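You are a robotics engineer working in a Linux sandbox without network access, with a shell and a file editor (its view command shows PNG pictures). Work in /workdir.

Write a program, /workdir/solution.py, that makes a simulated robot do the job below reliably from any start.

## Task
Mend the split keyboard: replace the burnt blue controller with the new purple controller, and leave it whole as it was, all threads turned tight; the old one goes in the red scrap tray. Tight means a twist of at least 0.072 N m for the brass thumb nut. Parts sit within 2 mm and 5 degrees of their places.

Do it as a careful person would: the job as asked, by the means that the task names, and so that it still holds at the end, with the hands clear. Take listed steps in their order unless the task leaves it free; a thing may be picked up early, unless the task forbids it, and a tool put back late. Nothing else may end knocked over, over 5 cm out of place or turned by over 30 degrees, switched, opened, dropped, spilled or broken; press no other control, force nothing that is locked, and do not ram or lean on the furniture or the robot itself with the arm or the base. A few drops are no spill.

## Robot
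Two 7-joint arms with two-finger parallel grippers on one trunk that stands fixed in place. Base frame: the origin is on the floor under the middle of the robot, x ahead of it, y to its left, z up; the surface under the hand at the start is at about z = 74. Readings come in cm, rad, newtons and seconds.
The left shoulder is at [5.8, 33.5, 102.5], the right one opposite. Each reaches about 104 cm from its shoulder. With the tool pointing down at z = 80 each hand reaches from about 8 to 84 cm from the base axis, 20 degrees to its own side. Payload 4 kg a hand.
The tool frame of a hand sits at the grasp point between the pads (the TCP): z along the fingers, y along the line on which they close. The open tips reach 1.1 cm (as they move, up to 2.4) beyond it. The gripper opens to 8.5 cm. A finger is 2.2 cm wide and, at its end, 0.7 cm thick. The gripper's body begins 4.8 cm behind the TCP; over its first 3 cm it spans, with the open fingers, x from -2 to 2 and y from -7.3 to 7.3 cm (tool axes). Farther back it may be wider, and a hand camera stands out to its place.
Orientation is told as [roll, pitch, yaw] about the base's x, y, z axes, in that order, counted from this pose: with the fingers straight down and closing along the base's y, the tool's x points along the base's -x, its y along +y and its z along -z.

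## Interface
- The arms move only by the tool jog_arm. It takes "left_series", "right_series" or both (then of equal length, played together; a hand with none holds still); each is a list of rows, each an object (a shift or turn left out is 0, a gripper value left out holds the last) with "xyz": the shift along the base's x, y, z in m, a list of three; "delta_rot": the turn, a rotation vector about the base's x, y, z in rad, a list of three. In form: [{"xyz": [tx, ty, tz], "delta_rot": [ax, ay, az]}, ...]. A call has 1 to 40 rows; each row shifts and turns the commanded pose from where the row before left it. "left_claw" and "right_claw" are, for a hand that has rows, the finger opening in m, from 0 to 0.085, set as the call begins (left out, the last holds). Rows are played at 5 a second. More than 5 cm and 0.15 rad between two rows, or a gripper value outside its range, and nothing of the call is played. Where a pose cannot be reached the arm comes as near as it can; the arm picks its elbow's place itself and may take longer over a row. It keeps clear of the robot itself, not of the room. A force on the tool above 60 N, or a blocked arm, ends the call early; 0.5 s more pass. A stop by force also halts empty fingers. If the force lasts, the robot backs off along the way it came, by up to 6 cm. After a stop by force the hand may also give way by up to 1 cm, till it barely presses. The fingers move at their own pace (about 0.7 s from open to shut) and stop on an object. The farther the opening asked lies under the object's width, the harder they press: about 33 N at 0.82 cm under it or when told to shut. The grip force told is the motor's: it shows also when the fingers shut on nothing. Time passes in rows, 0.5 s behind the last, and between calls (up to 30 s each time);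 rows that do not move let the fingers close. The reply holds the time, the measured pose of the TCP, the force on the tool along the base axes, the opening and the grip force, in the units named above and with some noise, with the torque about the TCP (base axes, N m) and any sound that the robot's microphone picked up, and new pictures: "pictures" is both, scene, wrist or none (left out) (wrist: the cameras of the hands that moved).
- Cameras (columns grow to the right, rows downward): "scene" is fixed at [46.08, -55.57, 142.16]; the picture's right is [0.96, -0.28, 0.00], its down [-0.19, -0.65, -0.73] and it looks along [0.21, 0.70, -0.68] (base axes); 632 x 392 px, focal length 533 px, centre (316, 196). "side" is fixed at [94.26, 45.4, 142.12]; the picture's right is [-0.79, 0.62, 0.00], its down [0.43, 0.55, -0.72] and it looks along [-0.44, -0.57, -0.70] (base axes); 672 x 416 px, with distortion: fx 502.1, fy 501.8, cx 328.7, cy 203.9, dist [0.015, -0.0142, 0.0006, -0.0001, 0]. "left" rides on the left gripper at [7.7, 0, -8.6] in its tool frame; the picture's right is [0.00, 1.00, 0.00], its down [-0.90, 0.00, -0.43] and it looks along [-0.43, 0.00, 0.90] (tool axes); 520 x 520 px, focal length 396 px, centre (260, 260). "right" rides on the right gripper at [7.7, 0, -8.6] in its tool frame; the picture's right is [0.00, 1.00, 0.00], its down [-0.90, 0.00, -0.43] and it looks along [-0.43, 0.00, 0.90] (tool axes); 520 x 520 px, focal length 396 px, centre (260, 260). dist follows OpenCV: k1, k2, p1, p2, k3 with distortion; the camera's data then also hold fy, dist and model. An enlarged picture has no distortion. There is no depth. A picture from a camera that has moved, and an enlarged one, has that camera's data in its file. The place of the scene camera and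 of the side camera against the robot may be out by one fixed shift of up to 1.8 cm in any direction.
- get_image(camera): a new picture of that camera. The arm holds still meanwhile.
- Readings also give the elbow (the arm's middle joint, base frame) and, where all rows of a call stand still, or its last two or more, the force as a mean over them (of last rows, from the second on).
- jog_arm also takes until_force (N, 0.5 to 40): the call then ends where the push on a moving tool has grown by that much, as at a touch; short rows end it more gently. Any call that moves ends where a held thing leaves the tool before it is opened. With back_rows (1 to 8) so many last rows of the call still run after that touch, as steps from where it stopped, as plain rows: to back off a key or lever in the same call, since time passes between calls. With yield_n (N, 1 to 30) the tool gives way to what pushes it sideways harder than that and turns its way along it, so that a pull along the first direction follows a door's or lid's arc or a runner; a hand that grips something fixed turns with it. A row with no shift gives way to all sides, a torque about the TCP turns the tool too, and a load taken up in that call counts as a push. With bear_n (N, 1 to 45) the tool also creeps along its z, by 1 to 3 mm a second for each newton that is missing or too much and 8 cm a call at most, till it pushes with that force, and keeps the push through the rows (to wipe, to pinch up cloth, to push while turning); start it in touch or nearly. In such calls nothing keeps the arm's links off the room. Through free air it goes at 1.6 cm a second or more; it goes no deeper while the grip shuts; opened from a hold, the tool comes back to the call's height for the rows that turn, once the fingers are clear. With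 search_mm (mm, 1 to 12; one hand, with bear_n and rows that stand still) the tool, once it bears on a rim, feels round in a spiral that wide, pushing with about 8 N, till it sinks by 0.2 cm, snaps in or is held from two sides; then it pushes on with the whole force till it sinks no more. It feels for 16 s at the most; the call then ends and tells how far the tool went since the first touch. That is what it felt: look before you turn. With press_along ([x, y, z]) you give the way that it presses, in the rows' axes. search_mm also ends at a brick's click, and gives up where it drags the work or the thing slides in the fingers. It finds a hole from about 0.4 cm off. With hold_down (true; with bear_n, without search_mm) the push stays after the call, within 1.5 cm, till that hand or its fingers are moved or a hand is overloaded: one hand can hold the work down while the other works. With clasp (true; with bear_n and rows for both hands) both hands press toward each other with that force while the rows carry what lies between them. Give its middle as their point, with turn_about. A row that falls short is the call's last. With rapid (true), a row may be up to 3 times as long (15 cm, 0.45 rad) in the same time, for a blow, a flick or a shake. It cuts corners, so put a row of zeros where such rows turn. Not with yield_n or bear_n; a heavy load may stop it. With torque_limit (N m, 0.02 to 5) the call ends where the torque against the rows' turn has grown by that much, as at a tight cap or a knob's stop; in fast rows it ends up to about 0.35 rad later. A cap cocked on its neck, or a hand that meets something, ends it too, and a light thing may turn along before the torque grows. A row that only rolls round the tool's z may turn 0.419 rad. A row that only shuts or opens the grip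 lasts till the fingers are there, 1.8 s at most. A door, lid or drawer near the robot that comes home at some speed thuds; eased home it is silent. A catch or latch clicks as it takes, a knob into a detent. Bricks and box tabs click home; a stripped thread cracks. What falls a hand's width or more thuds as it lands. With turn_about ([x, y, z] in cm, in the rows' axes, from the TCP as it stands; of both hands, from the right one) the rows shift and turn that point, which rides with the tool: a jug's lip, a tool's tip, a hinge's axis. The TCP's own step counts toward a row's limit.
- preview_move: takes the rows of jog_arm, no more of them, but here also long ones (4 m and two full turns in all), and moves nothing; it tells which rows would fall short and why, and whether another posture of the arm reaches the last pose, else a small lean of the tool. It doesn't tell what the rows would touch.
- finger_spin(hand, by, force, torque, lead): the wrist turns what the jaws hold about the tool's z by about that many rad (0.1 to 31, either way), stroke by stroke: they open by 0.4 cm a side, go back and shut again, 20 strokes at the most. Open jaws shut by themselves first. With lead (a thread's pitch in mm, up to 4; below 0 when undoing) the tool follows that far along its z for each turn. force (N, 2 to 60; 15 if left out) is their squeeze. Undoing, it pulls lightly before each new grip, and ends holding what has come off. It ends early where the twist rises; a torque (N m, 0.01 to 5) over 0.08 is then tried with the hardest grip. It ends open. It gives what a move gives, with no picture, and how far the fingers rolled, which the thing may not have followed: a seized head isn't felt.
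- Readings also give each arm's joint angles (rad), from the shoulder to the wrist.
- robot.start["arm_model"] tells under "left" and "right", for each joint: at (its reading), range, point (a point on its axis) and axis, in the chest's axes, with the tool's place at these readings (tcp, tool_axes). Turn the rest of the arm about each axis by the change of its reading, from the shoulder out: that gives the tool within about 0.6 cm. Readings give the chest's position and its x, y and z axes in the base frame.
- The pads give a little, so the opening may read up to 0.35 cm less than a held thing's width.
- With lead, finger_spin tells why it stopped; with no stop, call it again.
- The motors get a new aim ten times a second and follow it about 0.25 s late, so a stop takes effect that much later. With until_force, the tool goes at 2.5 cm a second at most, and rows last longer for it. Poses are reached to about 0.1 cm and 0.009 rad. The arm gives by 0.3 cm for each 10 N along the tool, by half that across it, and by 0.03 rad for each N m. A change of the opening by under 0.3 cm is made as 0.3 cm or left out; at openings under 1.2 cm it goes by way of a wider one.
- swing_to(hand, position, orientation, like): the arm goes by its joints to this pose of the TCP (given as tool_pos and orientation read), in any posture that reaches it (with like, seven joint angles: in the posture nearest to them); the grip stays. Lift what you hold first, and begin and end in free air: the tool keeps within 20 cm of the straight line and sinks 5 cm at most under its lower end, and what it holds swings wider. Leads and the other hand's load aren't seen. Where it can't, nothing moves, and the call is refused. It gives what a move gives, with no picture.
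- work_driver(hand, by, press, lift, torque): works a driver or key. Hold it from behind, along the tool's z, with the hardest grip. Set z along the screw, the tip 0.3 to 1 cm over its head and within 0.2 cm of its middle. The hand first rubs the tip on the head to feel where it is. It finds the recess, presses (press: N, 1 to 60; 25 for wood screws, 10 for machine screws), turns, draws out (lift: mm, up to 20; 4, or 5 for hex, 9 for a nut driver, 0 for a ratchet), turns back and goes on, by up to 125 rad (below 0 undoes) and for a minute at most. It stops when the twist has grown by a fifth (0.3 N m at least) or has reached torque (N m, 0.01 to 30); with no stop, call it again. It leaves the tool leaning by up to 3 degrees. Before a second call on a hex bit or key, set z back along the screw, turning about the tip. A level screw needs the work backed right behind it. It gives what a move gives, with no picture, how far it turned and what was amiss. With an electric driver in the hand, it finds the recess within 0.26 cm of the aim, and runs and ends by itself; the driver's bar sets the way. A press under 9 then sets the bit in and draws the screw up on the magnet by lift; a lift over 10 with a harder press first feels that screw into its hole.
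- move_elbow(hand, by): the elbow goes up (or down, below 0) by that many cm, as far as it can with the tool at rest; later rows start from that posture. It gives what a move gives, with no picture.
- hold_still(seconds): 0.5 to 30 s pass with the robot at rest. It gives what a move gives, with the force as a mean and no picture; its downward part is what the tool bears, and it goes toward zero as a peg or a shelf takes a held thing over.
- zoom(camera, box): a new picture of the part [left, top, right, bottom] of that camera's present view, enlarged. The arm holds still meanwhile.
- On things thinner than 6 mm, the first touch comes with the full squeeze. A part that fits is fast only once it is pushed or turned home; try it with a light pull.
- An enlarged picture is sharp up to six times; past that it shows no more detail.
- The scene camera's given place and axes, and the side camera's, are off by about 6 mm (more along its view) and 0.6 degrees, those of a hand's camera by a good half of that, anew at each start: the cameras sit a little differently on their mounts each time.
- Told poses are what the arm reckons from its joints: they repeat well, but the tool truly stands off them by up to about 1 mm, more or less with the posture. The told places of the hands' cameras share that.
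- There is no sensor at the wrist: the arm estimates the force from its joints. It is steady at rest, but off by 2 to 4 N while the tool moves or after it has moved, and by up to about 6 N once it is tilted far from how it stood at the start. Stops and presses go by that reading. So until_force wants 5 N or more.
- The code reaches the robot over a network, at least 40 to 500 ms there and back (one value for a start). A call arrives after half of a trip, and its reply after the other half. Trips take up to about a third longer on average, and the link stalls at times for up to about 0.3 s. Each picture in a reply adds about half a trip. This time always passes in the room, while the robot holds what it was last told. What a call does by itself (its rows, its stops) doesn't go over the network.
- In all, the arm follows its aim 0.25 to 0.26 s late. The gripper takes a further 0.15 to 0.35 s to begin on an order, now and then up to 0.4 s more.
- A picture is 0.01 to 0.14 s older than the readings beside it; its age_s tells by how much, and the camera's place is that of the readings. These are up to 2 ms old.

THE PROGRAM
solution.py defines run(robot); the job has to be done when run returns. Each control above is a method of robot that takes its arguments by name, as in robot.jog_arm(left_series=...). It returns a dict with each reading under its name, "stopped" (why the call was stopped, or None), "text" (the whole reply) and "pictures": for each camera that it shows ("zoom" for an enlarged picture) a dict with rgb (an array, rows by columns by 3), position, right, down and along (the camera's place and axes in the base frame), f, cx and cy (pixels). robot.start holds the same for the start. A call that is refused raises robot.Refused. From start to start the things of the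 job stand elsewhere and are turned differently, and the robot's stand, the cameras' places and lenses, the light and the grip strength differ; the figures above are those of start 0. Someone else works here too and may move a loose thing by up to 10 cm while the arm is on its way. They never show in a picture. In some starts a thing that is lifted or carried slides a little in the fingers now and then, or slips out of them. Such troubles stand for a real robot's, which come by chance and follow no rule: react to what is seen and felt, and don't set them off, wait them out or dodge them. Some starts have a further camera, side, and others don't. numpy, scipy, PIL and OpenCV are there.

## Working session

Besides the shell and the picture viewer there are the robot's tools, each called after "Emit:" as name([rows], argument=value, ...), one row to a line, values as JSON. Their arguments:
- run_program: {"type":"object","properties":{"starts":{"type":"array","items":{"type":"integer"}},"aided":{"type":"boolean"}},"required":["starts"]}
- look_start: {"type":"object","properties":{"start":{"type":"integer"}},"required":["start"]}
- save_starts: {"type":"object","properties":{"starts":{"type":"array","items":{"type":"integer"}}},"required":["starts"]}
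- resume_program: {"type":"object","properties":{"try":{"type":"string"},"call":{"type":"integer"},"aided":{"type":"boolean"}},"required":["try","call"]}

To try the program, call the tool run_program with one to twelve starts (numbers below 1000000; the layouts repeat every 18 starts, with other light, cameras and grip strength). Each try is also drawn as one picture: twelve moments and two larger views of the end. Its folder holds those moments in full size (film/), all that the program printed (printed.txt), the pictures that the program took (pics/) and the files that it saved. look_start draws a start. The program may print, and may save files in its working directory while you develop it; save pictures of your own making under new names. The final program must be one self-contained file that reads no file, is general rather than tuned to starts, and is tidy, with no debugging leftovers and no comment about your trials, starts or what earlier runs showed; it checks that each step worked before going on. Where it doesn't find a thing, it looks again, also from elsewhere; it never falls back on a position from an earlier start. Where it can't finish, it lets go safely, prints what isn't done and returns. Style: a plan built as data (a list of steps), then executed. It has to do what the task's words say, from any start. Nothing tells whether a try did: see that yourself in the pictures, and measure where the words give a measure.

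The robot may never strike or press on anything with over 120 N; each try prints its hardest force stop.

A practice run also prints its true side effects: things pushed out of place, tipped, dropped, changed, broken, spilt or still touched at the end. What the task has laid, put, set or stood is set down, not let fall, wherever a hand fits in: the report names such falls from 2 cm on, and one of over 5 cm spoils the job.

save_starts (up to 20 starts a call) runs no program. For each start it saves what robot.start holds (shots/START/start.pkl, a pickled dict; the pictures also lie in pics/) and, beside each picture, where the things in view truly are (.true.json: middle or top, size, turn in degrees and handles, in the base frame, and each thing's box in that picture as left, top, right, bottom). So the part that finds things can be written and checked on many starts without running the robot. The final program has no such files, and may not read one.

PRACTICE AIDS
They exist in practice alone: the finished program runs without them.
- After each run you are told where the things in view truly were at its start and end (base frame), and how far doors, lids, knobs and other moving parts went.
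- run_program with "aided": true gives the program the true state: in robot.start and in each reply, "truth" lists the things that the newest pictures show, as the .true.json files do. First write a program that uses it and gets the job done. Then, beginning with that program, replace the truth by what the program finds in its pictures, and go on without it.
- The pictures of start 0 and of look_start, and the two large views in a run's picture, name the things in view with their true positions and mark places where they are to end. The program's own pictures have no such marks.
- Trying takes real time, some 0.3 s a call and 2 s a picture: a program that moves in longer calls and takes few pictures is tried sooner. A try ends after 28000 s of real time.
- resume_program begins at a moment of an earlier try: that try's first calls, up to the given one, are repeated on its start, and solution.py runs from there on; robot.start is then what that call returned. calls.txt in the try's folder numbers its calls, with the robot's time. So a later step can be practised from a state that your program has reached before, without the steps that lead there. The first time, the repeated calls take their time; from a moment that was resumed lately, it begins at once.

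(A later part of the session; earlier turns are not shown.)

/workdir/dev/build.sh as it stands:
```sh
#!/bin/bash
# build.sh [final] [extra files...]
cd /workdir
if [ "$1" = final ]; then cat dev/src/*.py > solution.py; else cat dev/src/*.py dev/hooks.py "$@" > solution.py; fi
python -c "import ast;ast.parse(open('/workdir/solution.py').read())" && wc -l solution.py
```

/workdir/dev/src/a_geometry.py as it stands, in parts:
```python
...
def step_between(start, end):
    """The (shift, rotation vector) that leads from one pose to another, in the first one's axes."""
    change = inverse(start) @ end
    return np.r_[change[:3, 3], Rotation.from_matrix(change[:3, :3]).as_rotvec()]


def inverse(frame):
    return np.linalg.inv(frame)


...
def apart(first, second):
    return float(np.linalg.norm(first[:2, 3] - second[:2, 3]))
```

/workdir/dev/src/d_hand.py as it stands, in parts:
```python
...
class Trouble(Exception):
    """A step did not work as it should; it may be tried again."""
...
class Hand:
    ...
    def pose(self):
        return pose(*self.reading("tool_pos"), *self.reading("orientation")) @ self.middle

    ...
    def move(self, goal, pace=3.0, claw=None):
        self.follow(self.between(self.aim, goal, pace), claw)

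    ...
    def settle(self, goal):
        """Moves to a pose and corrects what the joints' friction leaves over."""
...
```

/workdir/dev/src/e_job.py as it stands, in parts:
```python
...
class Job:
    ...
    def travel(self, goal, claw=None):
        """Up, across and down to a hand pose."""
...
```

```bash
cd /workdir; cat dev/src/e_job.py; cat dev/hooks.py; cat /tmp/x.py
```

```text
# ---------------------------------------------------------------- the job

TABLE_GUESS = 74.0
SHOULDER = np.array([5.8, -33.5])
LEFT_REST = pose(28, 48, 108)
SURVEY_POINTS = [(48, -28), (48, -4), (46, 20)]
CALIBRATION_POSES = [pose(0, -2.5, 10.5), pose(-2, 4, 17), pose(0, 0, 10, yaw=-1.57),
                     pose(0, 2.5, 10.5, yaw=-3.1), pose(2, -4, 17, yaw=-3.1)]
THREAD_PITCH, THREAD_TRAVEL, STROKE, TIGHT = 0.07, 0.42, 5.0, 0.12
STROKE_LEAD = THREAD_PITCH * STROKE / (2 * np.pi)
GOOD_FIT = 0.5


class Job:
    def __init__(self, robot):
        self.robot = robot
        self.hand = Hand(robot, "right")
        self.camera = Camera(robot, self.hand)
        self.table = TABLE_GUESS
        self.fixtures, self.keys, self.surveys = {}, None, 0
        self.mounted = {NEAR_NUT, FAR_NUT, GUARD, DISPLAY, OLD_CONTROLLER}
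        self.last_seen = {}                 # loose part: its pose, in the spares tray's axes
        self.held, self.grip = None, None   # the part in the fingers, and its pose in the hand's axes

    @property
    def keyboard(self):
        return self.fixtures[KEYBOARD]

    @property
    def spares(self):
        return self.fixtures[SPARES]

    def over(self, frame, height):
        """An upright hand pose at a height over the table, turned with the pose where the wrist can."""
        yaw = heading(frame)
        return pose(*frame[:2, 3], self.table + height, yaw=yaw if -1.5 < yaw < 0.1 else 0)

    # ------------------------------------------------------------ getting about

    def clear_height(self, frame):
        """How high the hand has to be there for the fingers and their load to pass over everything."""
        sag, radius = 2.4, 6.0
        if self.held:
            tilt = np.arccos(np.clip((frame @ self.grip)[2, 2], -1, 1))
            radius = self.held.size[0] / 2 + 1.5
            sag = max(sag, self.held.size[2] - self.grip[2, 3]) + np.sin(min(tilt, 1.5)) * self.held.size[0] / 2
        to_studs = min(apart(frame, self.keyboard @ pose(*stud)) for stud in STUDS) if self.fixtures else 0
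        return self.table + sag + np.clip(STUD_TOP + 0.8 - 0.5 * (to_studs - radius - 1), 3.0, STUD_TOP + 0.8)

    def travel(self, goal, claw=None):
        """Up, across and down to a hand pose."""
        hand, pace = self.hand, 2.0 if self.held else 4.0

        def raised(frame):
            return at_height(frame, max(frame[2, 3], self.clear_height(frame)))

        start = raised(hand.aim)
        across = [raised(frame) for frame in hand.between(start, raised(goal), pace)]
        hand.follow(hand.between(hand.aim, start, pace / 2) + [start] + across + across[-1:]
                    + hand.between(across[-1], goal, pace / 2), claw)
        if np.linalg.norm(step_between(hand.pose, goal)[:3]) > 0.5:
            hand.move(goal, pace=1.0)
        if np.linalg.norm(step_between(hand.pose, goal)[:3]) > 0.5:
            raise Trouble("the hand does not get there")

    def carry(self, frame):
        """Brings the held part to a pose."""
        self.travel(frame @ inverse(self.grip))

    # ------------------------------------------------------------ looking

    def survey(self):
        """Finds the keyboard and both trays; each further look is taken from somewhere else."""
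        for _ in range(3):
            dx, dy = ((0, 0), (-7, 6), (4, -6))[self.surveys % 3]
            pictures = []
            for x, y in SURVEY_POINTS:
                self.travel(pose(x + dx, y + dy, self.table + 32), claw=None if self.held else Hand.OPEN)
                pictures.append(self.camera.picture())
            self.camera.balance(pictures)
            views = [self.camera.view(picture) for picture in pictures]
            found = {fixture: recognise(fixture, views, self.table) for fixture in (KEYBOARD, SPARES, SCRAP)}
            missing = [fixture.name for fixture, frame in found.items() if frame is None]
            if not missing:
                self.fixtures = found
                return
            self.surveys += 1
        raise Trouble(f"not found: {', '.join(missing)}")

    def update(self, fixture):
        """Measures a fixture's pose anew from where the hand is; if it has gone, finds it and starts over."""
        view = self.camera.wide()
        if fixture is KEYBOARD:
            frame = self.keys.follow(view, self.keyboard)
        else:
            frame, share = fit(fixture.edges, [view], self.fixtures[fixture], (0.6, 0.6, 0, 0, 0, 0.03), step=0.2)
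            frame = frame if share > 0.35 else None
        if frame is None:
            self.survey()
            raise Trouble(f"the {fixture.name} was not where it had been")
        self.fixtures[fixture] = frame

    def sight(self, part, guess, spread):
        """A part's pose near a guess, seen from where the hand is, or None."""
        view = self.camera.close(guess, part.size[0] / 2 + 1)
        frame, share = fit(part.edges, [view], guess, np.multiply(spread, (1, 1, 1, 1, 1, not part.round)))
        return frame if share > GOOD_FIT else None

    def look_at_seat(self, part):
        """Looks from above; gives the pose of the part on or just over its seat, or None."""
        self.travel(self.over(self.keyboard @ part.seat, 10.5), claw=max(4.0, part.width + 1.4))
        self.update(KEYBOARD)
        return self.sight(part, self.keyboard @ part.seat @ pose(z=0.15), (0.15, 0.15, 0.4, 0.02, 0.05, 0.03))

    def seat_error(self, part, frame):
        """How far a pose is from the part's seat: sideways, upward, in angle."""
        miss = step_between(self.keyboard @ part.seat, frame)
        turn = np.arccos(np.clip(frame[2, 2], -1, 1)) if part.round else np.linalg.norm(miss[3:])
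        return np.linalg.norm(miss[:2]), miss[2], turn

    def whereabouts(self, part):
        return self.spares @ self.last_seen.get(part, pose(*part.spot[:2]))

    def note(self, part, frame):
        self.last_seen[part] = inverse(self.spares) @ frame

    def locate(self, part):
        """The pose of a loose part: looks where it was last, then over more and more of the table."""
        last, tried = self.whereabouts(part), []
        lookouts = [self.over(last, 11) @ pose(y=-2.5), self.over(last, 24) @ pose(x=-4)] \
            + [pose(x + dx, y, self.table + 26) for dx in (4, -8) for x, y in SURVEY_POINTS]
        for lookout in lookouts:
            self.travel(lookout, claw=Hand.OPEN)
            level = pose(60, 0, self.table + TRAY_FLOOR + part.size[2])
            found = [place for place, length, width in patches([self.camera.wide()], part.colour, level, 55, 0.08, 0.4)
                     if 0.3 * part.size[0] < length < 1.5 * part.size[0] + 0.5 and width > 0.4]
            for place in sorted(found, key=lambda place: apart(place, last))[:4]:
                if all(apart(place, other) > 1 for other in tried) and self.may_lie_at(part, place):
                    tried.append(place)
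                    frame = self.examine(part, place)
                    if frame is not None:
                        self.note(part, frame)
                        return frame
        raise Trouble(f"the {part.name} is not to be found")

    def may_lie_at(self, part, place):
        """Leaves out what lies beyond reach, and the other nut."""
        twins = [other for other in self.last_seen if other.colour == part.colour and other is not part]
        return np.linalg.norm(place[:2, 3] - SHOULDER) < 78 \
            and all(apart(place, self.whereabouts(twin)) > 1.2 or twin in self.mounted for twin in twins)

    def examine(self, part, place):
        """The pose of the part at a patch of its colour, from two close views, or None."""
        views, half = [], part.size[0] / 2 + 1.8
        for side in (-2.5, 2.5):
            lookout = self.over(at_height(pose(yaw=0), 0) @ pose(*place[:2, 3]), 11) @ pose(y=side)
            if apart(lookout, self.hand.aim) > 1.5 or self.hand.aim[2, 3] > lookout[2, 3] + 1:
                self.travel(lookout, claw=Hand.OPEN)
            views.append(self.camera.close(place, half))
        masks = [view.mask(part.colour) for view in views]

        def overlap(level):
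            first, second = (view.from_above(mask, level, half + 2, half + 2, 0.06) for view, mask in zip(views, masks))
            return np.sum(first * second) / (np.sum(first + second) + 1)

        level = max((at_height(place, self.table + z) for z in np.arange(0.2, 6, 0.08)), key=overlap)
        found = patches(views, part.colour, level, half + 2, 0.04, 0.5)
        if not found:
            return None
        middle = max(found, key=lambda patch: patch[1] * patch[2] / (1 + apart(patch[0], place)))[0]
        turns = (0,) if part.round else (0, np.pi)
        spread = (0.35, 0.35, 0.07, 0, 0, 0 if part.round else 0.1)
        guesses = [fit(part.edges, views, middle @ pose(z=0.3 * part.round, yaw=turn), spread)[0] for turn in turns]
        free = np.array([0.2, 0.2, 0.4, 0.1, 0.1, 0 if part.round else 0.1])
        frame, share = max((refine(part.edges, views, guess, guess, free) for guess in guesses), key=lambda r: r[1])
        return frame if share > GOOD_FIT else None

    def check_grip(self):
        """Measures how the part sits in the fingers."""
        part = self.held
        if not self.hand.holds(part.width):
            raise Trouble(f"the {part.name} is not in the fingers")
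        view = self.camera.close(self.hand.pose @ self.grip, part.size[0] / 2 + 0.8)
        hand = self.camera.hand_pose(view)
        spread = (0.55, 0.12, 0.4, 0.02, 0.2, 0 if part.round else 0.02)
        frame, share = fit(part.held_edges, [view], hand @ self.grip, spread)
        if share < GOOD_FIT:
            raise Trouble(f"the {part.name} does not show clearly in the fingers")
        self.grip = inverse(hand) @ frame

    # ------------------------------------------------------------ taking and letting go

    @staticmethod
    def usual_grip(part):
        x, depth = part.grip_at
        return pose(-x, 0, depth - fingertip_reach(part.width))

    def reach_for(self, part, frame):
        """Brings the open fingers down on both sides of a part."""
        goal = frame @ inverse(self.usual_grip(part))
        self.travel(shifted(goal, z=2.0), claw=part.width + 1.15)
        self.hand.settle(shifted(goal, z=2.0 * (not part.round) + 1.4 * part.round))
        if self.hand.lower(self.hand.pose[2, 3] - goal[2, 3], force=9, pace=0.25) \
                and self.hand.pose[2, 3] > goal[2, 3] + 0.12:
            raise Trouble(f"something is in the way beside the {part.name}")
        self.hand.settle(goal)

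    def close_on(self, part):
        self.hand.set_claw(part.width - 0.85)
        if not self.hand.holds(part.width):
            raise Trouble(f"the fingers missed the {part.name}")
        self.held, self.grip = part, self.usual_grip(part)

    def let_go(self):
        """Opens the fingers and draws them out upward."""
        part, self.held = self.held, None
        self.note(part, self.hand.pose @ self.grip)
        self.hand.set_claw(part.width + 1.1)
        self.hand.move(self.hand.aim @ pose(z=2.0), pace=0.5)

    def take(self, part):
        """Gets a part into the fingers, from the keyboard or from wherever it lies."""
        if self.held is not part:
            frame = self.look_at_seat(part) if part in self.mounted else None
            if frame is None:
                self.mounted.discard(part)
                self.pick_up(part)
            elif part.round:
                self.unscrew(part, frame)
            else:
                self.pull_off(part)
        self.check_grip()

    def pick_up(self, part):
        frame = self.locate(part)
        if part is GUARD and abs(heading(frame)) > np.pi / 2:
            frame = frame @ pose(yaw=np.pi)
        self.reach_for(part, pose(*frame[:3, 3], yaw=0 if part.round else heading(frame)))
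        self.close_on(part)
        self.hand.lift(1.2, pace=0.3)

    def pull_off(self, part):
        self.reach_for(part, self.keyboard @ part.seat)
        self.close_on(part)
        self.hand.lift(1.5, pace=0.1)
        self.mounted.discard(part)

    def set_down(self, frame):
        """Lowers the held part from just over a pose until it is borne."""
        self.hand.move(shifted(frame, z=0.5) @ inverse(self.grip), pace=0.7)
        if not self.hand.lower(1.4, pace=0.1):
            raise Trouble(f"nothing bears the {self.held.name} there")
        self.let_go()

    # ------------------------------------------------------------ threads

    def nut_grip(self, nut, rise, yaw=0.0):
        """The hand's pose on a nut that stands so much over its seat."""
        return pose(*(self.keyboard @ nut.seat)[:3, 3], yaw=yaw) @ pose(z=rise) @ inverse(self.usual_grip(nut))

    def turn_gripped(self, nut, angle, axis):
        """Shuts the fingers and turns about an upright axis, following the thread."""
        count = int(np.ceil(abs(angle) / Hand.ROW_TURN))
        turns = np.arange(1, count + 1) * angle / count
        frames = [axis @ pose(z=turn * THREAD_PITCH / (2 * np.pi), yaw=turn) @ inverse(axis) @ self.hand.aim
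                  for turn in turns]
        self.hand.follow([self.hand.aim] * 4 + frames, claw=nut.width - 0.45)
        if not self.hand.holds(nut.width):
            raise Trouble(f"the fingers missed the {nut.name}")

    def stroke(self, nut, angle, rise):
        """One long turn of the wrist: back with open fingers, then on with the nut."""
        start = -STROKE if angle > 0 else 0.0
        self.hand.roll(start - self.hand.yaw, claw=nut.width + 0.9)
        self.hand.settle(self.nut_grip(nut, rise, start))
        self.turn_gripped(nut, angle, pose(*self.hand.aim[:3, 3]))

    def unscrew(self, nut, frame):
        rise = max(0.0, self.seat_error(nut, frame)[1] - 0.05)
        self.reach_for(nut, pose(*(self.keyboard @ nut.seat)[:3, 3]) @ pose(z=rise))
        while rise + STROKE_LEAD < THREAD_TRAVEL - 0.02:
            self.stroke(nut, STROKE, rise)
            rise += STROKE_LEAD
        for _ in range(3):
            if "come off" in self.hand.spin(by=-20, lead=-10 * THREAD_PITCH):
                self.close_on(nut)
                self.hand.lift(1.2, pace=0.2)
                self.mounted.discard(nut)
                return
        raise Trouble(f"the {nut.name} does not come off")

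    def screw_down(self, nut, rise):
        while rise - STROKE_LEAD > 0.06:
            self.stroke(nut, -STROKE, rise)
            rise -= STROKE_LEAD
        self.hand.roll(-self.hand.yaw, claw=nut.width + 0.9)
        self.hand.settle(self.nut_grip(nut, rise))
        for _ in range(3):
            if "torque asked" in self.hand.spin(by=20, lead=10 * THREAD_PITCH, torque=TIGHT):
                return
        raise Trouble(f"the {nut.name} does not come tight")

    # ------------------------------------------------------------ mounting

    def offer(self, part, mouth, entered):
        """Lowers the held part onto its seat. It first meets the seat `mouth` over it, and is in at `entered`."""
        self.take(part)
        self.carry(shifted(self.keyboard @ part.seat, z=mouth + 0.45))
        for dx, dy in ((0, 0), (0, 0), (0.05, 0), (-0.05, 0), (0, 0.05), (0, -0.05)):
            self.update(KEYBOARD)
            self.check_grip()
            seat = self.keyboard @ part.seat @ pose(dx, dy)
            self.hand.settle(shifted(seat, z=mouth + 0.2) @ inverse(self.grip))
            touched = self.hand.lower(mouth + 0.8)
            rise = self.seat_error(part, self.hand.pose @ self.grip)[1]
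            if touched and rise < entered:
                return rise
            self.hand.lift(mouth + 0.45 - rise, pace=0.25)
        raise Trouble(f"the {part.name} does not find its place")

    def seated(self, part):
        frame = self.look_at_seat(part)
        if frame is None:
            return False
        sideways, upward, turn = self.seat_error(part, frame)
        return sideways < 0.15 and upward < 0.1 and turn < 0.06

    # ------------------------------------------------------------ the steps of the plan

    def clear_left_arm(self):
        Hand(self.robot, "left").move(LEFT_REST, pace=4.0)

    def calibrate(self):
        """Feels the height of a nut, then sets the camera right by views of both nuts."""
        hand, nut = self.hand, NEAR_NUT
        self.travel(self.over(self.keyboard, 13), claw=Hand.OPEN)
        keyboard, share = fit(KEYBOARD.edges, [self.camera.wide()], self.keyboard, (1, 1, 0, 0, 0, 0.04), step=0.2)
        if share < GOOD_FIT:
            self.survey()
            raise Trouble("the keyboard was not where it had been")
        self.travel(self.over(keyboard @ nut.seat, NUT_TOP + 3.9), claw=0.0)
        if not hand.lower(2.8, pace=0.1):
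            raise Trouble("the fingertips did not meet the nut")
        keyboard = at_height(keyboard, hand.pose[2, 3] - fingertip_reach(0) - NUT_TOP)
        hand.lift(2.0)
        views = []
        for lookout in CALIBRATION_POSES:
            self.travel(pose(*keyboard[:3, 3]) @ lookout, claw=Hand.OPEN)
            views.append(self.camera.close(keyboard @ pose(z=NUT_TOP), 5.2))
        self.fixtures[KEYBOARD] = self.camera.calibrate(views, keyboard)
        self.table = keyboard[2, 3]
        self.fixtures = {fixture: at_height(frame, self.table) for fixture, frame in self.fixtures.items()}
        self.travel(self.over(self.keyboard @ pose(0, 2), 12))
        self.keys = KeyTracker(self.camera.wide(), self.keyboard)

    def centre_fingers(self):
        """Grips a nut, to see where the fingers close."""
        frame = self.look_at_seat(NEAR_NUT)
        if frame is None:
            raise Trouble("the nut does not show clearly")
        self.reach_for(NEAR_NUT, pose(*frame[:2, 3], self.table + NUT_TOP))
        self.close_on(NEAR_NUT)
        self.check_grip()
        offset = pose(y=self.grip[1, 3])
        self.let_go()
        self.hand.middle, self.hand.aim = self.hand.middle @ offset, self.hand.aim @ offset

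    def lay_aside(self, part):
        self.take(part)

        def spot():
            x, y, bearing = part.spot
            frame = self.spares @ pose(x, y, bearing + part.size[2])
            return frame if part is GUARD else pose(*frame[:3, 3], yaw=min(0.0, heading(frame)))

        self.carry(shifted(spot(), z=2.6))
        self.update(SPARES)
        self.check_grip()
        self.set_down(spot())
        self.travel(self.over(spot(), 8), claw=part.width + 2)
        if self.sight(part, self.whereabouts(part), (0.4, 0.4, 0.1, 0, 0, 0.1)) is None:
            raise Trouble(f"the {part.name} does not lie where it was put")

    def discard(self, part):
        self.take(part)
        away = self.fixtures[SCRAP][:2, 3] - SHOULDER
        bearing = np.arctan2(away[1], away[0])
        lean = np.clip((np.linalg.norm(away) - 69) / 30, 0, 0.7)

        def spot():
            frame = pose(*self.fixtures[SCRAP][:2, 3], self.table + TRAY_FLOOR, yaw=bearing)
            return frame @ pose(-1.0, 0, part.size[2] + 1.5 * np.sin(lean), pitch=-lean)

        self.carry(shifted(spot(), z=3.0))
        self.update(SCRAP)
        self.check_grip()
        self.set_down(spot())
        self.hand.lift(4.0)
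        inside = [place for place, length, _ in patches([self.camera.wide()], part.colour,
                                                       self.fixtures[SCRAP] @ pose(z=1), 4, 0.06, 0.5) if length > 1]
        if not inside:
            raise Trouble(f"the {part.name} does not show in the scrap tray")

    def plug_in(self, part):
        if part not in self.mounted:
            self.offer(part, mouth=0.4, entered=0.27)
            self.hand.lower(1.6, force=part.plug_force, pace=0.07)
            self.mounted.add(part)
            self.let_go()
        if not self.seated(part):
            raise Trouble(f"the {part.name} is not home")

    def set_on_studs(self, part):
        if part not in self.mounted:
            self.offer(part, mouth=1.2, entered=0.2)
            self.mounted.add(part)
            self.let_go()
        if not self.seated(part):
            raise Trouble(f"the {part.name} does not rest on the standoffs")

    def screw_on(self, nut):
        if nut not in self.mounted:
            rise = self.offer(nut, mouth=0.9, entered=0.65)
            self.turn_gripped(nut, -STROKE - self.hand.yaw, pose(*(self.hand.aim @ self.grip)[:3, 3]))
            self.mounted.add(nut)
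            self.let_go()
        frame = self.look_at_seat(nut)
        if frame is None:
            self.mounted.discard(nut)
            raise Trouble(f"the {nut.name} is not on its stud")
        rise = self.seat_error(nut, frame)[1]
        self.reach_for(nut, pose(*(self.keyboard @ nut.seat)[:3, 3]) @ pose(z=rise))
        self.screw_down(nut, rise)
        if not self.seated(nut):
            raise Trouble(f"the {nut.name} is tight but not down on the guard")

    def withdraw(self):
        self.travel(pose(45, -20, self.table + 28), claw=Hand.OPEN)

    # ------------------------------------------------------------ after trouble

    def regroup(self):
        """Brings what the job believes in line with the fingers, and gets them free."""
        hand = self.hand
        hand.reply = self.robot.hold_still(seconds=0.5)
        hand.anchor()
        if self.held and not hand.holds(self.held.width):
            self.note(self.held, hand.pose @ self.grip)
            self.held = None
        elif self.held in self.mounted:
            self.let_go()
        if not self.held:
            hand.set_claw(min(Hand.OPEN, hand.reading("finger_gap") + 1.0))
            hand.lift(3.0)

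    def give_up(self):
        """Puts down what the fingers hold, and gets clear."""
        if self.held:
            spot = self.spares @ pose(*self.held.spot[:2], self.held.spot[2] + self.held.size[2])
            self.carry(shifted(spot, z=2.6))
            self.set_down(spot)
        self.withdraw()


# What is to be done, the step that does it, and the parts that it is done with.
PLAN = [
    ("move the left arm aside", Job.clear_left_arm),
    ("find the keyboard and the trays", Job.survey),
    ("calibrate the hand camera", Job.calibrate),
    ("find the middle of the fingers", Job.centre_fingers),
    ("take off the near thumb nut", Job.lay_aside, NEAR_NUT),
    ("take off the far thumb nut", Job.lay_aside, FAR_NUT),
    ("take off the guard", Job.lay_aside, GUARD),
    ("unplug the display", Job.lay_aside, DISPLAY),
    ("put the burnt controller in the scrap tray", Job.discard, OLD_CONTROLLER),
    ("plug in the new controller", Job.plug_in, NEW_CONTROLLER),
    ("plug in the display", Job.plug_in, DISPLAY),
    ("put the guard back", Job.set_on_studs, GUARD),
    ("screw the near thumb nut tight", Job.screw_on, NEAR_NUT),
    ("screw the far thumb nut tight", Job.screw_on, FAR_NUT),
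    ("withdraw the hand", Job.withdraw),
]
ATTEMPTS = 5


def attempt(robot, label, action, *arguments):
    try:
        action(*arguments)
    except (Trouble, robot.Refused) as trouble:
        print(f"{label}: {trouble}")
        return False
    return True


def run(robot):
    job = Job(robot)
    for index, (label, step, *parts) in enumerate(PLAN):
        for _ in range(ATTEMPTS):
            if attempt(robot, label, step, job, *parts):
                break
            attempt(robot, "freeing the hand", job.regroup)
        else:
            attempt(robot, "letting go", job.give_up)
            print("Not done:", "; ".join(label for label, *_ in PLAN[index:]))
            return
    print("The keyboard is mended.")


# ================= DEV HOOKS =================
import builtins, pickle, traceback, functools, json
np.set_printoptions(precision=3, suppress=True, linewidth=200)
_LOG = open('log.txt', 'w'); _S = {'job': None, 'n': 0, 'truth': {}, 'calls': 0}
def _log(*a):
    j = _S['job']; builtins.print('%6.1f #%d' % (j.hand.reply.get('t', 0) if j else 0, _S['calls']), *a, file=_LOG, flush=True)
def print(*a):
    _log('PRINT', *a); builtins.print(*[str(x)[:150] for x in a])
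def _six(T): return np.r_[T[:3, 3], np.degrees(Rotation.from_matrix(T[:3, :3]).as_euler('xyz'))].round(3)
def _fmt(x):
    if isinstance(x, np.ndarray) and x.shape == (4, 4): return str(_six(x))
    if isinstance(x, (Part, Fixture)): return x.name
    if isinstance(x, float): return '%.3f' % x
    if isinstance(x, tuple): return '(' + ', '.join(map(_fmt, x)) + ')'
    return str(x)[:60]
_view_init = View.__init__
def _vi(self, picture, mount, gains):
    _view_init(self, picture, mount, gains); self.src = (picture, mount, gains)
View.__init__ = _vi
_fit = fit
def fit(model, views, guess, spread, step=0.08, **k):
    T, s = _fit(model, views, guess, spread, step, **k); _S['n'] += 1
    import sys; who = sys._getframe(1).f_code.co_name
    if who in ('calibrate', 'recognise', '<listcomp>', '<genexpr>') and s > .5: return T, s
    _log('   fit', _S['n'], who, 'share %.2f' % s, 'd', step_between(guess, T))
    if who in ('check_grip', 'sight', 'update', 'examine') and (s < .62 or _S.get('all')):
        ims = []
        for v in views:
            im = np.ascontiguousarray(np.clip((v.rgb / 255) ** .7 * 255, 0, 255).astype(np.uint8)[:, :, ::-1])
            pl, px, inw = outline(model, T, v); m = match_edges(model, T, v, 3); e = edge_errors(m, T, v); good = {tuple(p) for p, x in zip(m[0], e) if abs(x) < 2}
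            for p, q in zip(px, pl): cv2.circle(im, tuple(int(x) for x in np.rint(np.clip(p, -1e4, 1e4) * 8)), 10, (0, 255, 0) if tuple(q) in good else (0, 0, 255), -1, cv2.LINE_AA, 3)
            ims.append(im)
        cv2.imwrite('fit%03d.jpg' % _S['n'], np.hstack(ims))
    return T, s
def _wrap(cls, name, after=None):
    f = getattr(cls, name)
    @functools.wraps(f)
    def g(self, *a, **k):
        if after is None: _log(name, *map(_fmt, a))
        r = f(self, *a, **k)
        if after: _log('  ', name, *[_fmt(x) for x in a if not isinstance(x, (list, np.ndarray))], '->', after(self, r))
        return r
    setattr(cls, name, g)
def _hand(h, r): return '%s pos %s F %s gap %s/%s %s' % (_fmt(r), _six(h.pose), h.reading('contact_force'), h.reading('finger_gap'), h.reading('grip_force'), [l for l in h.reply['text'].split('\n') if 'heard' in l or 'reach' in l or 'fingers' in l])
for _n in ('lower', 'spin', 'lift'): _wrap(Hand, _n, _hand)
_wrap(Hand, 'settle', lambda h, r: _six(h.pose))
_wrap(Job, 'turn_gripped', lambda j, r: _hand(j.hand, None))
_wrap(Job, 'close_on', lambda j, r: _hand(j.hand, None))
_wrap(Job, 'check_grip', lambda j, r: _six(j.grip))
_wrap(Job, 'update', lambda j, r: {f.name[:6]: _six(T)[[0, 1, 5]].tolist() for f, T in j.fixtures.items()})
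_wrap(Job, 'survey', lambda j, r: {f.name[:6]: _six(T)[[0, 1, 5]].tolist() for f, T in j.fixtures.items()})
for _n in ('seat_error', 'locate', 'examine', 'offer'): _wrap(Job, _n, lambda j, r: _fmt(r))
_wrap(Camera, 'calibrate', lambda c, r: (_six(r), _six(c.mount)))
_attempt = attempt
def attempt(robot, label, action, *a):
    _log('==', label)
    j = _S['job']
    try: pickle.dump(_state(j), open('state%04d.pkl' % _S['calls'], 'wb'))
    except Exception as e: _log('nostate', e)
    return _attempt(robot, label, action, *a)
def _state(j):
    return dict(table=j.table, fixtures={f.name: T for f, T in j.fixtures.items()}, letters=j.keys and j.keys.letters, mounted=[p.name for p in j.mounted], last={p.name: T for p, T in j.last_seen.items()},
                held=j.held and j.held.name, grip=j.grip, middle=j.hand.middle, zero=j.hand.wrist_zero, on_tool=j.camera.on_tool, mount=j.camera.mount, gains=j.camera.gains, lens={k: v for k, v in j.camera.lens.items() if k != 'rgb'})
class _Robot:
    def __init__(s, r): s.r = r; s.Refused = r.Refused; s.start = r.start
    def __getattr__(s, n):
        def call(**k):
            r = getattr(s.r, n)(**k); _S['calls'] += 1
            if r.get('stopped') and 'as much as was asked' not in r['stopped']: _log('   STOP', n, r['stopped'][:150])
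            if 'heard' in r.get('text', ''): _log('   HEARD', [l for l in r['text'].split('\n') if 'heard' in l])
            for t in r.get('truth', []):
                if 'centre' not in t or 'leaflet' in t['name']: continue
                key = (t['name'], tuple(t['centre']), t.get('yaw'), t.get('tilt'))
                if key not in _S['truth']: _S['truth'][key] = 1; _log('      TRUE', t['name'][:16], t['centre'], t.get('yaw'), t.get('tilt'))
            return r
        return call
_job_init = Job.__init__
def _ji(self, robot):
    _job_init(self, robot); _S['job'] = self
Job.__init__ = _ji
_run = run
def run(robot):
    try: _run(_Robot(robot))
    except Exception: _log(traceback.format_exc()); builtins.print(traceback.format_exc()[-700:])
_cl=Job.clear_left_arm
def _c(j):
    _cl(j); _log(j.hand.reaches(pose(60,-20,90))); _log(j.hand.reaches(pose(60,-20,90),pose(70,30,80,yaw=.8)))
PLAN[0]=(PLAN[0][0],_c)
```

Emit:
run_program(starts=[0,7], aided=true)

```text
start 0: the program ran to its end; ended at 81 s after 49 calls; force stops 0; side effects: none; picture: runs/014_start0/film.png
truly, at the start (base frame, cm): green acrylic guard middle [65.2, -5.2, 77.6], turned -90.0 degrees; new purple controller middle [64.1, -19.3, 75.0], turned -95.0 degrees; red display module middle [65.4, -5.2, 76.8], turned -90.0 degrees; brass thumb nut middle [68.4, -6.5, 78.3], turned -90.0 degrees; brass thumb nut middle [62.0, -3.9, 78.3], turned -90.0 degrees; burnt blue controller middle [66.0, -5.2, 75.9], turned -90.0 degrees; scrap top [60.5, 18.2, 74.4], turned -58.0 degrees; beige spares tray middle [67.1, -25.6, 74.6], turned -95.0 degrees; red scrap tray middle [60.5, 18.2, 75.1], turned -58.0 degrees; split keyboard half middle [64.0, 0.0, 76.3], turned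 -90.0 degrees
truly, at the end (base frame, cm): green acrylic guard middle [65.2, -5.2, 77.6], turned -90.0 degrees; new purple controller middle [64.1, -19.3, 75.0], turned -95.0 degrees; red display module middle [65.4, -5.2, 76.8], turned -90.0 degrees; brass thumb nut middle [68.4, -6.5, 78.3], turned -90.0 degrees; brass thumb nut middle [62.0, -3.9, 78.3], turned -90.0 degrees; burnt blue controller middle [66.0, -5.2, 75.9], turned -90.0 degrees; scrap top [60.5, 18.2, 74.4], turned -58.0 degrees; beige spares tray middle [67.1, -25.6, 74.6], turned -95.0 degrees; split keyboard half middle [64.0, 0.0, 76.3], turned -90.0 degrees
find the keyboard and the trays: the hand does not get there
find the keyboard and the trays: the hand does not get there
find the keyboard and the trays: the hand does not get there
find the keyboard and the trays: the hand does not get there
find the keyboard and the trays: the hand does not get there
Not done: find the keyboard and the trays; calibrate the hand camera; find the middle of the fingers; take off the near thumb nut; take off the far thumb nut; t

start 7: the program ran to its end; ended at 78 s after 49 calls; force stops 0; side effects: none; picture: runs/014_start7/film.png
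truly, at the start (base frame, cm): green acrylic guard middle [65.2, 4.8, 77.6], turned -90.0 degrees; new purple controller middle [62.7, -10.4, 75.0], turned -117.0 degrees; red display module middle [65.4, 4.8, 76.8], turned -90.0 degrees; brass thumb nut middle [68.4, 3.5, 78.3], turned -90.0 degrees; brass thumb nut middle [62.0, 6.1, 78.3], turned -90.0 degrees; burnt blue controller middle [66.0, 4.8, 75.9], turned -90.0 degrees; scrap top [64.5, 32.7, 74.4], turned -99.0 degrees; beige spares tray middle [63.1, -17.4, 74.6], turned -117.0 degrees; red scrap tray middle [64.5, 32.7, 75.1], turned -99.0 degrees; split keyboard half middle [64.0, 10.0, 76.3], turned -90.0 degrees
truly, at the end (base frame, cm): green acrylic guard middle [65.2, 4.8, 77.6], turned -90.0 degrees; new purple controller middle [62.7, -10.4, 75.0], turned -117.0 degrees; red display module middle [65.4, 4.8, 76.8], turned -90.0 degrees; brass thumb nut middle [68.4, 3.5, 78.3], turned -90.0 degrees; brass thumb nut middle [62.0, 6.1, 78.3], turned -90.0 degrees; burnt blue controller middle [66.0, 4.8, 75.9], turned -90.0 degrees; scrap top [64.5, 32.7, 74.4], turned -99.0 degrees; beige spares tray middle [63.1, -17.4, 74.6], turned -117.0 degrees; split keyboard half middle [64.0, 10.0, 76.3], turned -90.0 degrees
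find the keyboard and the trays: the hand does not get there
find the keyboard and the trays: the hand does not get there
find the keyboard and the trays: the hand does not get there
find the keyboard and the trays: the hand does not get there
find the keyboard and the trays: the hand does not get there
Not done: find the keyboard and the trays; calibrate the hand camera; find the middle of the fingers; take off the near thumb nut; take off the far thumb nut; t
```

```bash
cd /workdir; head -c 5000 runs/014_start0/log.txt; echo; head -40 runs/014_start0/calls.txt | cut -c1-260
```

```text
   0.0 #0 == move the left arm aside
   0.0 #1       TRUE green acrylic gu [65.2, -5.2, 77.6] -90.0 0
   0.0 #1       TRUE new purple contr [64.1, -19.3, 75.0] -95.0 0
   0.0 #1       TRUE red display modu [65.4, -5.2, 76.8] -90.0 0
   0.0 #1       TRUE brass thumb nut [68.4, -6.5, 78.3] -90.0 0
   0.0 #1       TRUE brass thumb nut [62.0, -3.9, 78.3] -90.0 0
   0.0 #1       TRUE burnt blue contr [66.0, -5.2, 75.9] -90.0 0
   0.0 #1       TRUE beige spares tra [67.1, -25.6, 74.6] -95.0 0
   0.0 #1       TRUE split keyboard h [64.0, 0.0, 76.3] -90.0 0
   0.0 #2 {'stopped': None, 'text': 'every row is in reach', 'every row is in reach': '', 'truth': [{'name': 'green acrylic guard', 'centre': [65.2, -5.2, 77.6], 'size': [3.8, 7.8, 0.3], 'yaw': -90.0, 'tilt': 0, 'foot_top_z': [77.5, 77.8]}, {'name': 'new purple controller', 'centre': [64.1, -19.3, 75.0], 'size': [1.8, 3.3, 1.1], 'yaw': -95.0, 'tilt': 0, 'foot_top_z': [74.4, 75.5]}, {'name': 'red display module', 'centre': [65.4, -5.2, 76.8], 'size': [1.4, 3.8, 1.0], 'yaw': -90.0, 'tilt': 0, 'foot_top_z': [76.3, 77.3]}, {'name': 'brass thumb nut', 'centre': [68.4, -6.5, 78.3], 'size': [1.6, 1.6, 1.1], 'yaw': -90.0, 'tilt': 0, 'foot_top_z':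 [77.8, 78.9]}, {'name': 'brass thumb nut', 'centre': [62.0, -3.9, 78.3], 'size': [1.6, 1.6, 1.1], 'yaw': -90.0, 'tilt': 0, 'foot_top_z': [77.8, 78.9]}, {'name': 'burnt blue controller', 'centre': [66.0, -5.2, 75.9], 'size': [1.8, 3.3, 1.1], 'yaw': -90.0, 'tilt': 0, 'foot_top_z': [75.3, 76.4]}, {'name': 'scrap', 'top': [60.5, 18.2, 74.4], 'size': [10.4, 8.4], 'yaw': -58.0}, {'name': 'beige spares tray', 'centre': [67.1, -25.6, 74.6], 'size': [21.0, 17.0, 1.2], 'yaw': -95.0, 'tilt': 0, 'foot_top_z': [74.0, 75.2]}, {'name': 'split keyboard half', 'centre': [64.0, 0.0, 76.3], 'size': [15.2, 11.2, 4.7], 'yaw': -90.0, 'tilt': 0, 'foot_top_z': [74.0, 78.7]}], 'pictures': {}}
   0.0 #3 {'stopped': None, 'text': 'right hand would fall short: row 3, 4 (row 3: joint 4 at its end (1 is at the shoulder); short by 22.5 cm and 0.349 rad; no clear posture reaches the last pose from here)', 'right hand would fall short': 'row 3, 4 (row 3: joint 4 at its end (1 is at the shoulder); short by 22.5 cm and 0.349 rad; no clear posture reaches the last pose from here)', 'truth': [{'name': 'green acrylic guard', 'centre': [65.2, -5.2, 77.6], 'size': [3.8, 7.8, 0.3], 'yaw': -90.0, 'tilt': 0, 'foot_top_z': [77.5, 77.8]}, {'name': 'new purple controller', 'centre': [64.1, -19.3, 75.0], 'size': [1.8, 3.3, 1.1], 'yaw': -95.0, 'tilt': 0, 'foot_top_z': [74.4, 75.5]}, {'name': 'red display module', 'centre': [65.4, -5.2, 76.8], 'size': [1.4, 3.8, 1.0], 'yaw': -90.0, 'tilt': 0, 'foot_top_z': [76.3, 77.3]}, {'name': 'brass thumb nut', 'centre': [68.4, -6.5, 78.3], 'size': [1.6, 1.6, 1.1], 'yaw': -90.0, 'tilt': 0, 'foot_top_z': [77.8, 78.9]}, {'name': 'brass thumb nut', 'centre': [62.0, -3.9, 78.3], 'size': [1.6, 1.6, 1.1], 'yaw': -90.0, 'tilt': 0, 'foot_top_z': [77.8, 78.9]}, {'name': 'burnt blue controller',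 'centre': [66.0, -5.2, 75.9], 'size': [1.8, 3.3, 1.1], 'yaw': -90.0, 'tilt': 0, 'foot_top_z': [75.3, 76.4]}, {'name': 'scrap', 'top': [60.5, 18.2, 74.4], 'size': [10.4, 8.4], 'yaw': -58.0}, {'name': 'beige spares tray', 'centre': [67.1, -25.6, 74.6], 'size': [21.0, 17.0, 1.2], 'yaw': -95.0, 'tilt': 0, 'foot_top_z': [74.0, 75.2]}, {'name': 'split keyboard half', 'centre': [64.0, 0.0, 76.3], 'size': [15.2, 11.2, 4.7], 'yaw': -90.0, 'tilt': 0, 'foot_top_z': [74.0, 78.7]}], 'pictures': {}}
   0.0 #3 == find the keyboard and the trays
   6.1 #6       TRUE red scrap tray [60.5, 18.2, 75.1] -58.0 0
  12.9 #9 PRINT find the keyboard and the trays: the hand does not get there
  12.9 #9 == freeing the hand
  16.4 #12    lift 3.000 -> None pos [ 46.03  18.08 106.08   0.     0.     0.  ] F [0.2, 0.0, -2.0] gap 8.52/0.0 ['right hand out of reach, approached as far as the arm can: row 1 (row 1: joint 4, 6 at its end (1 is at the shoulder); short by 0.9 cm and 0.0 rad)']
  16.4 #12 == find the keyboard and the trays
  27.9 #18 PRINT find the keyboard and the trays: the hand does not get there
  27.9 #18 == freeing the hand
  31.5 #21    lift 3.000 -> None pos [ 46.09   18.1   106.11    0.115  -0.115   0.   ] F [-1.6, -0.4, -1.5] gap 8.52/0.0 ['right hand out of reach, approached as far as the arm can: row 1 (row 1: joint 4, 6 at its end (1 is at the shoulder); short by 0.9 cm and 0.0 rad)']
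  31.5 #21 == find the keyboard and the trays
  43.3 #27 PRINT find the keyboard and the trays: the hand does not get there
  43.3 #27 == freeing the hand
  46.9 #30    lift 3.000 -> None pos [ 46.09   18.06  106.08    0.115   0.      0.   ] F [0.0, -1.0, -1.2] gap 8.52/0.1 ['right hand out of reach, approached as far as the arm can: row 1 (row 1: joint 4, 6 at its end (1 is at the shoulder); short by 0.9 cm and 0.0 rad)']
  46.9 #30 == find the keyboard and the trays
  58.3 #36 PRINT find the keyboard and the trays: the hand does not get there
  58.3 #36 == freeing the hand
  61.9 #39
1 3.8 s jog_arm
2 3.9 s preview_move
3 4.0 s preview_move
4 6.1 s jog_arm
5 6.2 s get_image
6 9.1 s jog_arm
7 9.2 s get_image
8 12.0 s jog_arm
9 12.9 s jog_arm
10 14.0 s hold_still
11 15.6 s jog_arm
12 16.4 s jog_arm
13 21.1 s jog_arm
14 21.2 s get_image
15 24.1 s jog_arm
16 24.2 s get_image
17 27.1 s jog_arm
18 27.9 s jog_arm
19 29.1 s hold_still
20 30.7 s jog_arm
21 31.5 s jog_arm
22 36.4 s jog_arm
23 36.5 s get_image
24 39.4 s jog_arm
25 39.5 s get_image
26 42.5 s jog_arm
27 43.3 s jog_arm
28 44.5 s hold_still
29 46.1 s jog_arm
30 46.9 s jog_arm
31 51.5 s jog_arm
32 51.7 s get_image
33 54.6 s jog_arm
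34 54.7 s get_image
35 57.5 s jog_arm
36 58.3 s jog_arm
37 59.4 s hold_still
38 61.0 s jog_arm
39 61.9 s jog_arm
40 66.5 s jog_arm
```

```bash
cd /workdir; python - <<'E'
import re
p='dev/src/e_job.py'; s=open(p).read()
s=s.replace('''        if np.linalg.norm(step_between(hand.pose, goal)[:3]) > 0.5:
            hand.move(goal, pace=1.0)
        if np.linalg.norm(step_between(hand.pose, goal)[:3]) > 0.5:
            raise Trouble("the hand does not get there")

    def carry(self, frame):
        """Brings the held part to a pose."""
        self.travel(frame @ inverse(self.grip))
''','''
    def carry(self, frame):
        """Brings the held part to a pose."""
        self.travel(frame @ inverse(self.grip))
        if apart(self.hand.pose @ self.grip, frame) > 0.3:
            self.hand.settle(frame @ inverse(self.grip))
''')
s=s.replace("SURVEY_POINTS = [(48, -28), (48, -4), (46, 20)]","SURVEY_POINTS = [(48, -28), (48, -4), (45, 17)]")
open(p,'w').write(s)
E
dev/build.sh
```

```text
1183 solution.py
```

Emit:
run_program(starts=[0,7], aided=true)

```text
start 0: the program ran to its end; ended at 971 s after 532 calls; force stops 0; side effects: none; picture: runs/015_start0/film.png
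truly, at the start (base frame, cm): green acrylic guard middle [65.2, -5.2, 77.6], turned -90.0 degrees; new purple controller middle [64.1, -19.3, 75.0], turned -95.0 degrees; red display module middle [65.4, -5.2, 76.8], turned -90.0 degrees; brass thumb nut middle [68.4, -6.5, 78.3], turned -90.0 degrees; brass thumb nut middle [62.0, -3.9, 78.3], turned -90.0 degrees; burnt blue controller middle [66.0, -5.2, 75.9], turned -90.0 degrees; scrap top [60.5, 18.2, 74.4], turned -58.0 degrees; beige spares tray middle [67.1, -25.6, 74.6], turned -95.0 degrees; red scrap tray middle [60.5, 18.2, 75.1], turned -58.0 degrees; split keyboard half middle [64.0, 0.0, 76.3], turned -90.0 degrees
truly, at the end (base frame, cm): green acrylic guard middle [68.9, -31.9, 75.3], turned -94.0 degrees; new purple controller middle [64.3, -19.3, 75.0], turned -95.0 degrees; red display module middle [63.6, -26.1, 74.9], turned -95.0 degrees; brass thumb nut middle [71.3, -25.0, 74.9], turned 70.0 degrees; brass thumb nut middle [71.7, -19.9, 74.9], turned 70.0 degrees; burnt blue controller middle [60.0, 17.8, 75.0], turned -47.0 degrees; scrap top [60.5, 18.2, 74.4], turned -58.0 degrees; beige spares tray middle [67.1, -25.6, 74.6], turned -95.0 degrees; split keyboard half middle [64.1, 0.0, 76.3], turned -89.0 degrees
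plug in the new controller: the new controller does not find its place
plug in the new controller: the new controller does not find its place
plug in the new controller: the new controller does not find its place
plug in the new controller: the new controller does not find its place
plug in the new controller: the new controller does not find its place
Not done: plug in the new controller; plug in the display; put the guard back; screw the near thumb nut tight; screw the far thumb nut tight; withdraw the hand

start 7: the program ran to its end; ended at 763 s after 330 calls; force stops 0; side effects: none; picture: runs/015_start7/film.png
truly, at the start (base frame, cm): green acrylic guard middle [65.2, 4.8, 77.6], turned -90.0 degrees; new purple controller middle [62.7, -10.4, 75.0], turned -117.0 degrees; red display module middle [65.4, 4.8, 76.8], turned -90.0 degrees; brass thumb nut middle [68.4, 3.5, 78.3], turned -90.0 degrees; brass thumb nut middle [62.0, 6.1, 78.3], turned -90.0 degrees; burnt blue controller middle [66.0, 4.8, 75.9], turned -90.0 degrees; scrap top [64.5, 32.7, 74.4], turned -99.0 degrees; beige spares tray middle [63.1, -17.4, 74.6], turned -117.0 degrees; red scrap tray middle [64.5, 32.7, 75.1], turned -99.0 degrees; split keyboard half middle [64.0, 10.0, 76.3], turned -90.0 degrees
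truly, at the end (base frame, cm): green acrylic guard middle [62.3, -23.9, 75.3], turned -117.0 degrees; new purple controller middle [62.9, -10.0, 75.0], turned -114.0 degrees; red display module middle [59.4, -16.5, 74.9], turned -117.0 degrees; brass thumb nut middle [67.1, -18.2, 74.9], turned 47.0 degrees; brass thumb nut middle [69.4, -13.7, 74.9], turned 47.0 degrees; burnt blue controller middle [64.3, 32.3, 75.0], turned -41.0 degrees; scrap top [64.5, 32.7, 74.4], turned -99.0 degrees; beige spares tray middle [63.1, -17.3, 74.6], turned -117.0 degrees
plug in the new controller: the fingers missed the new controller
plug in the new controller: the fingers missed the new controller
plug in the new controller: the fingers missed the new controller
plug in the new controller: the fingers missed the new controller
plug in the new controller: the fingers missed the new controller
Not done: plug in the new controller; plug in the display; put the guard back; screw the near thumb nut tight; screw the far thumb nut tight; withdraw the hand
```

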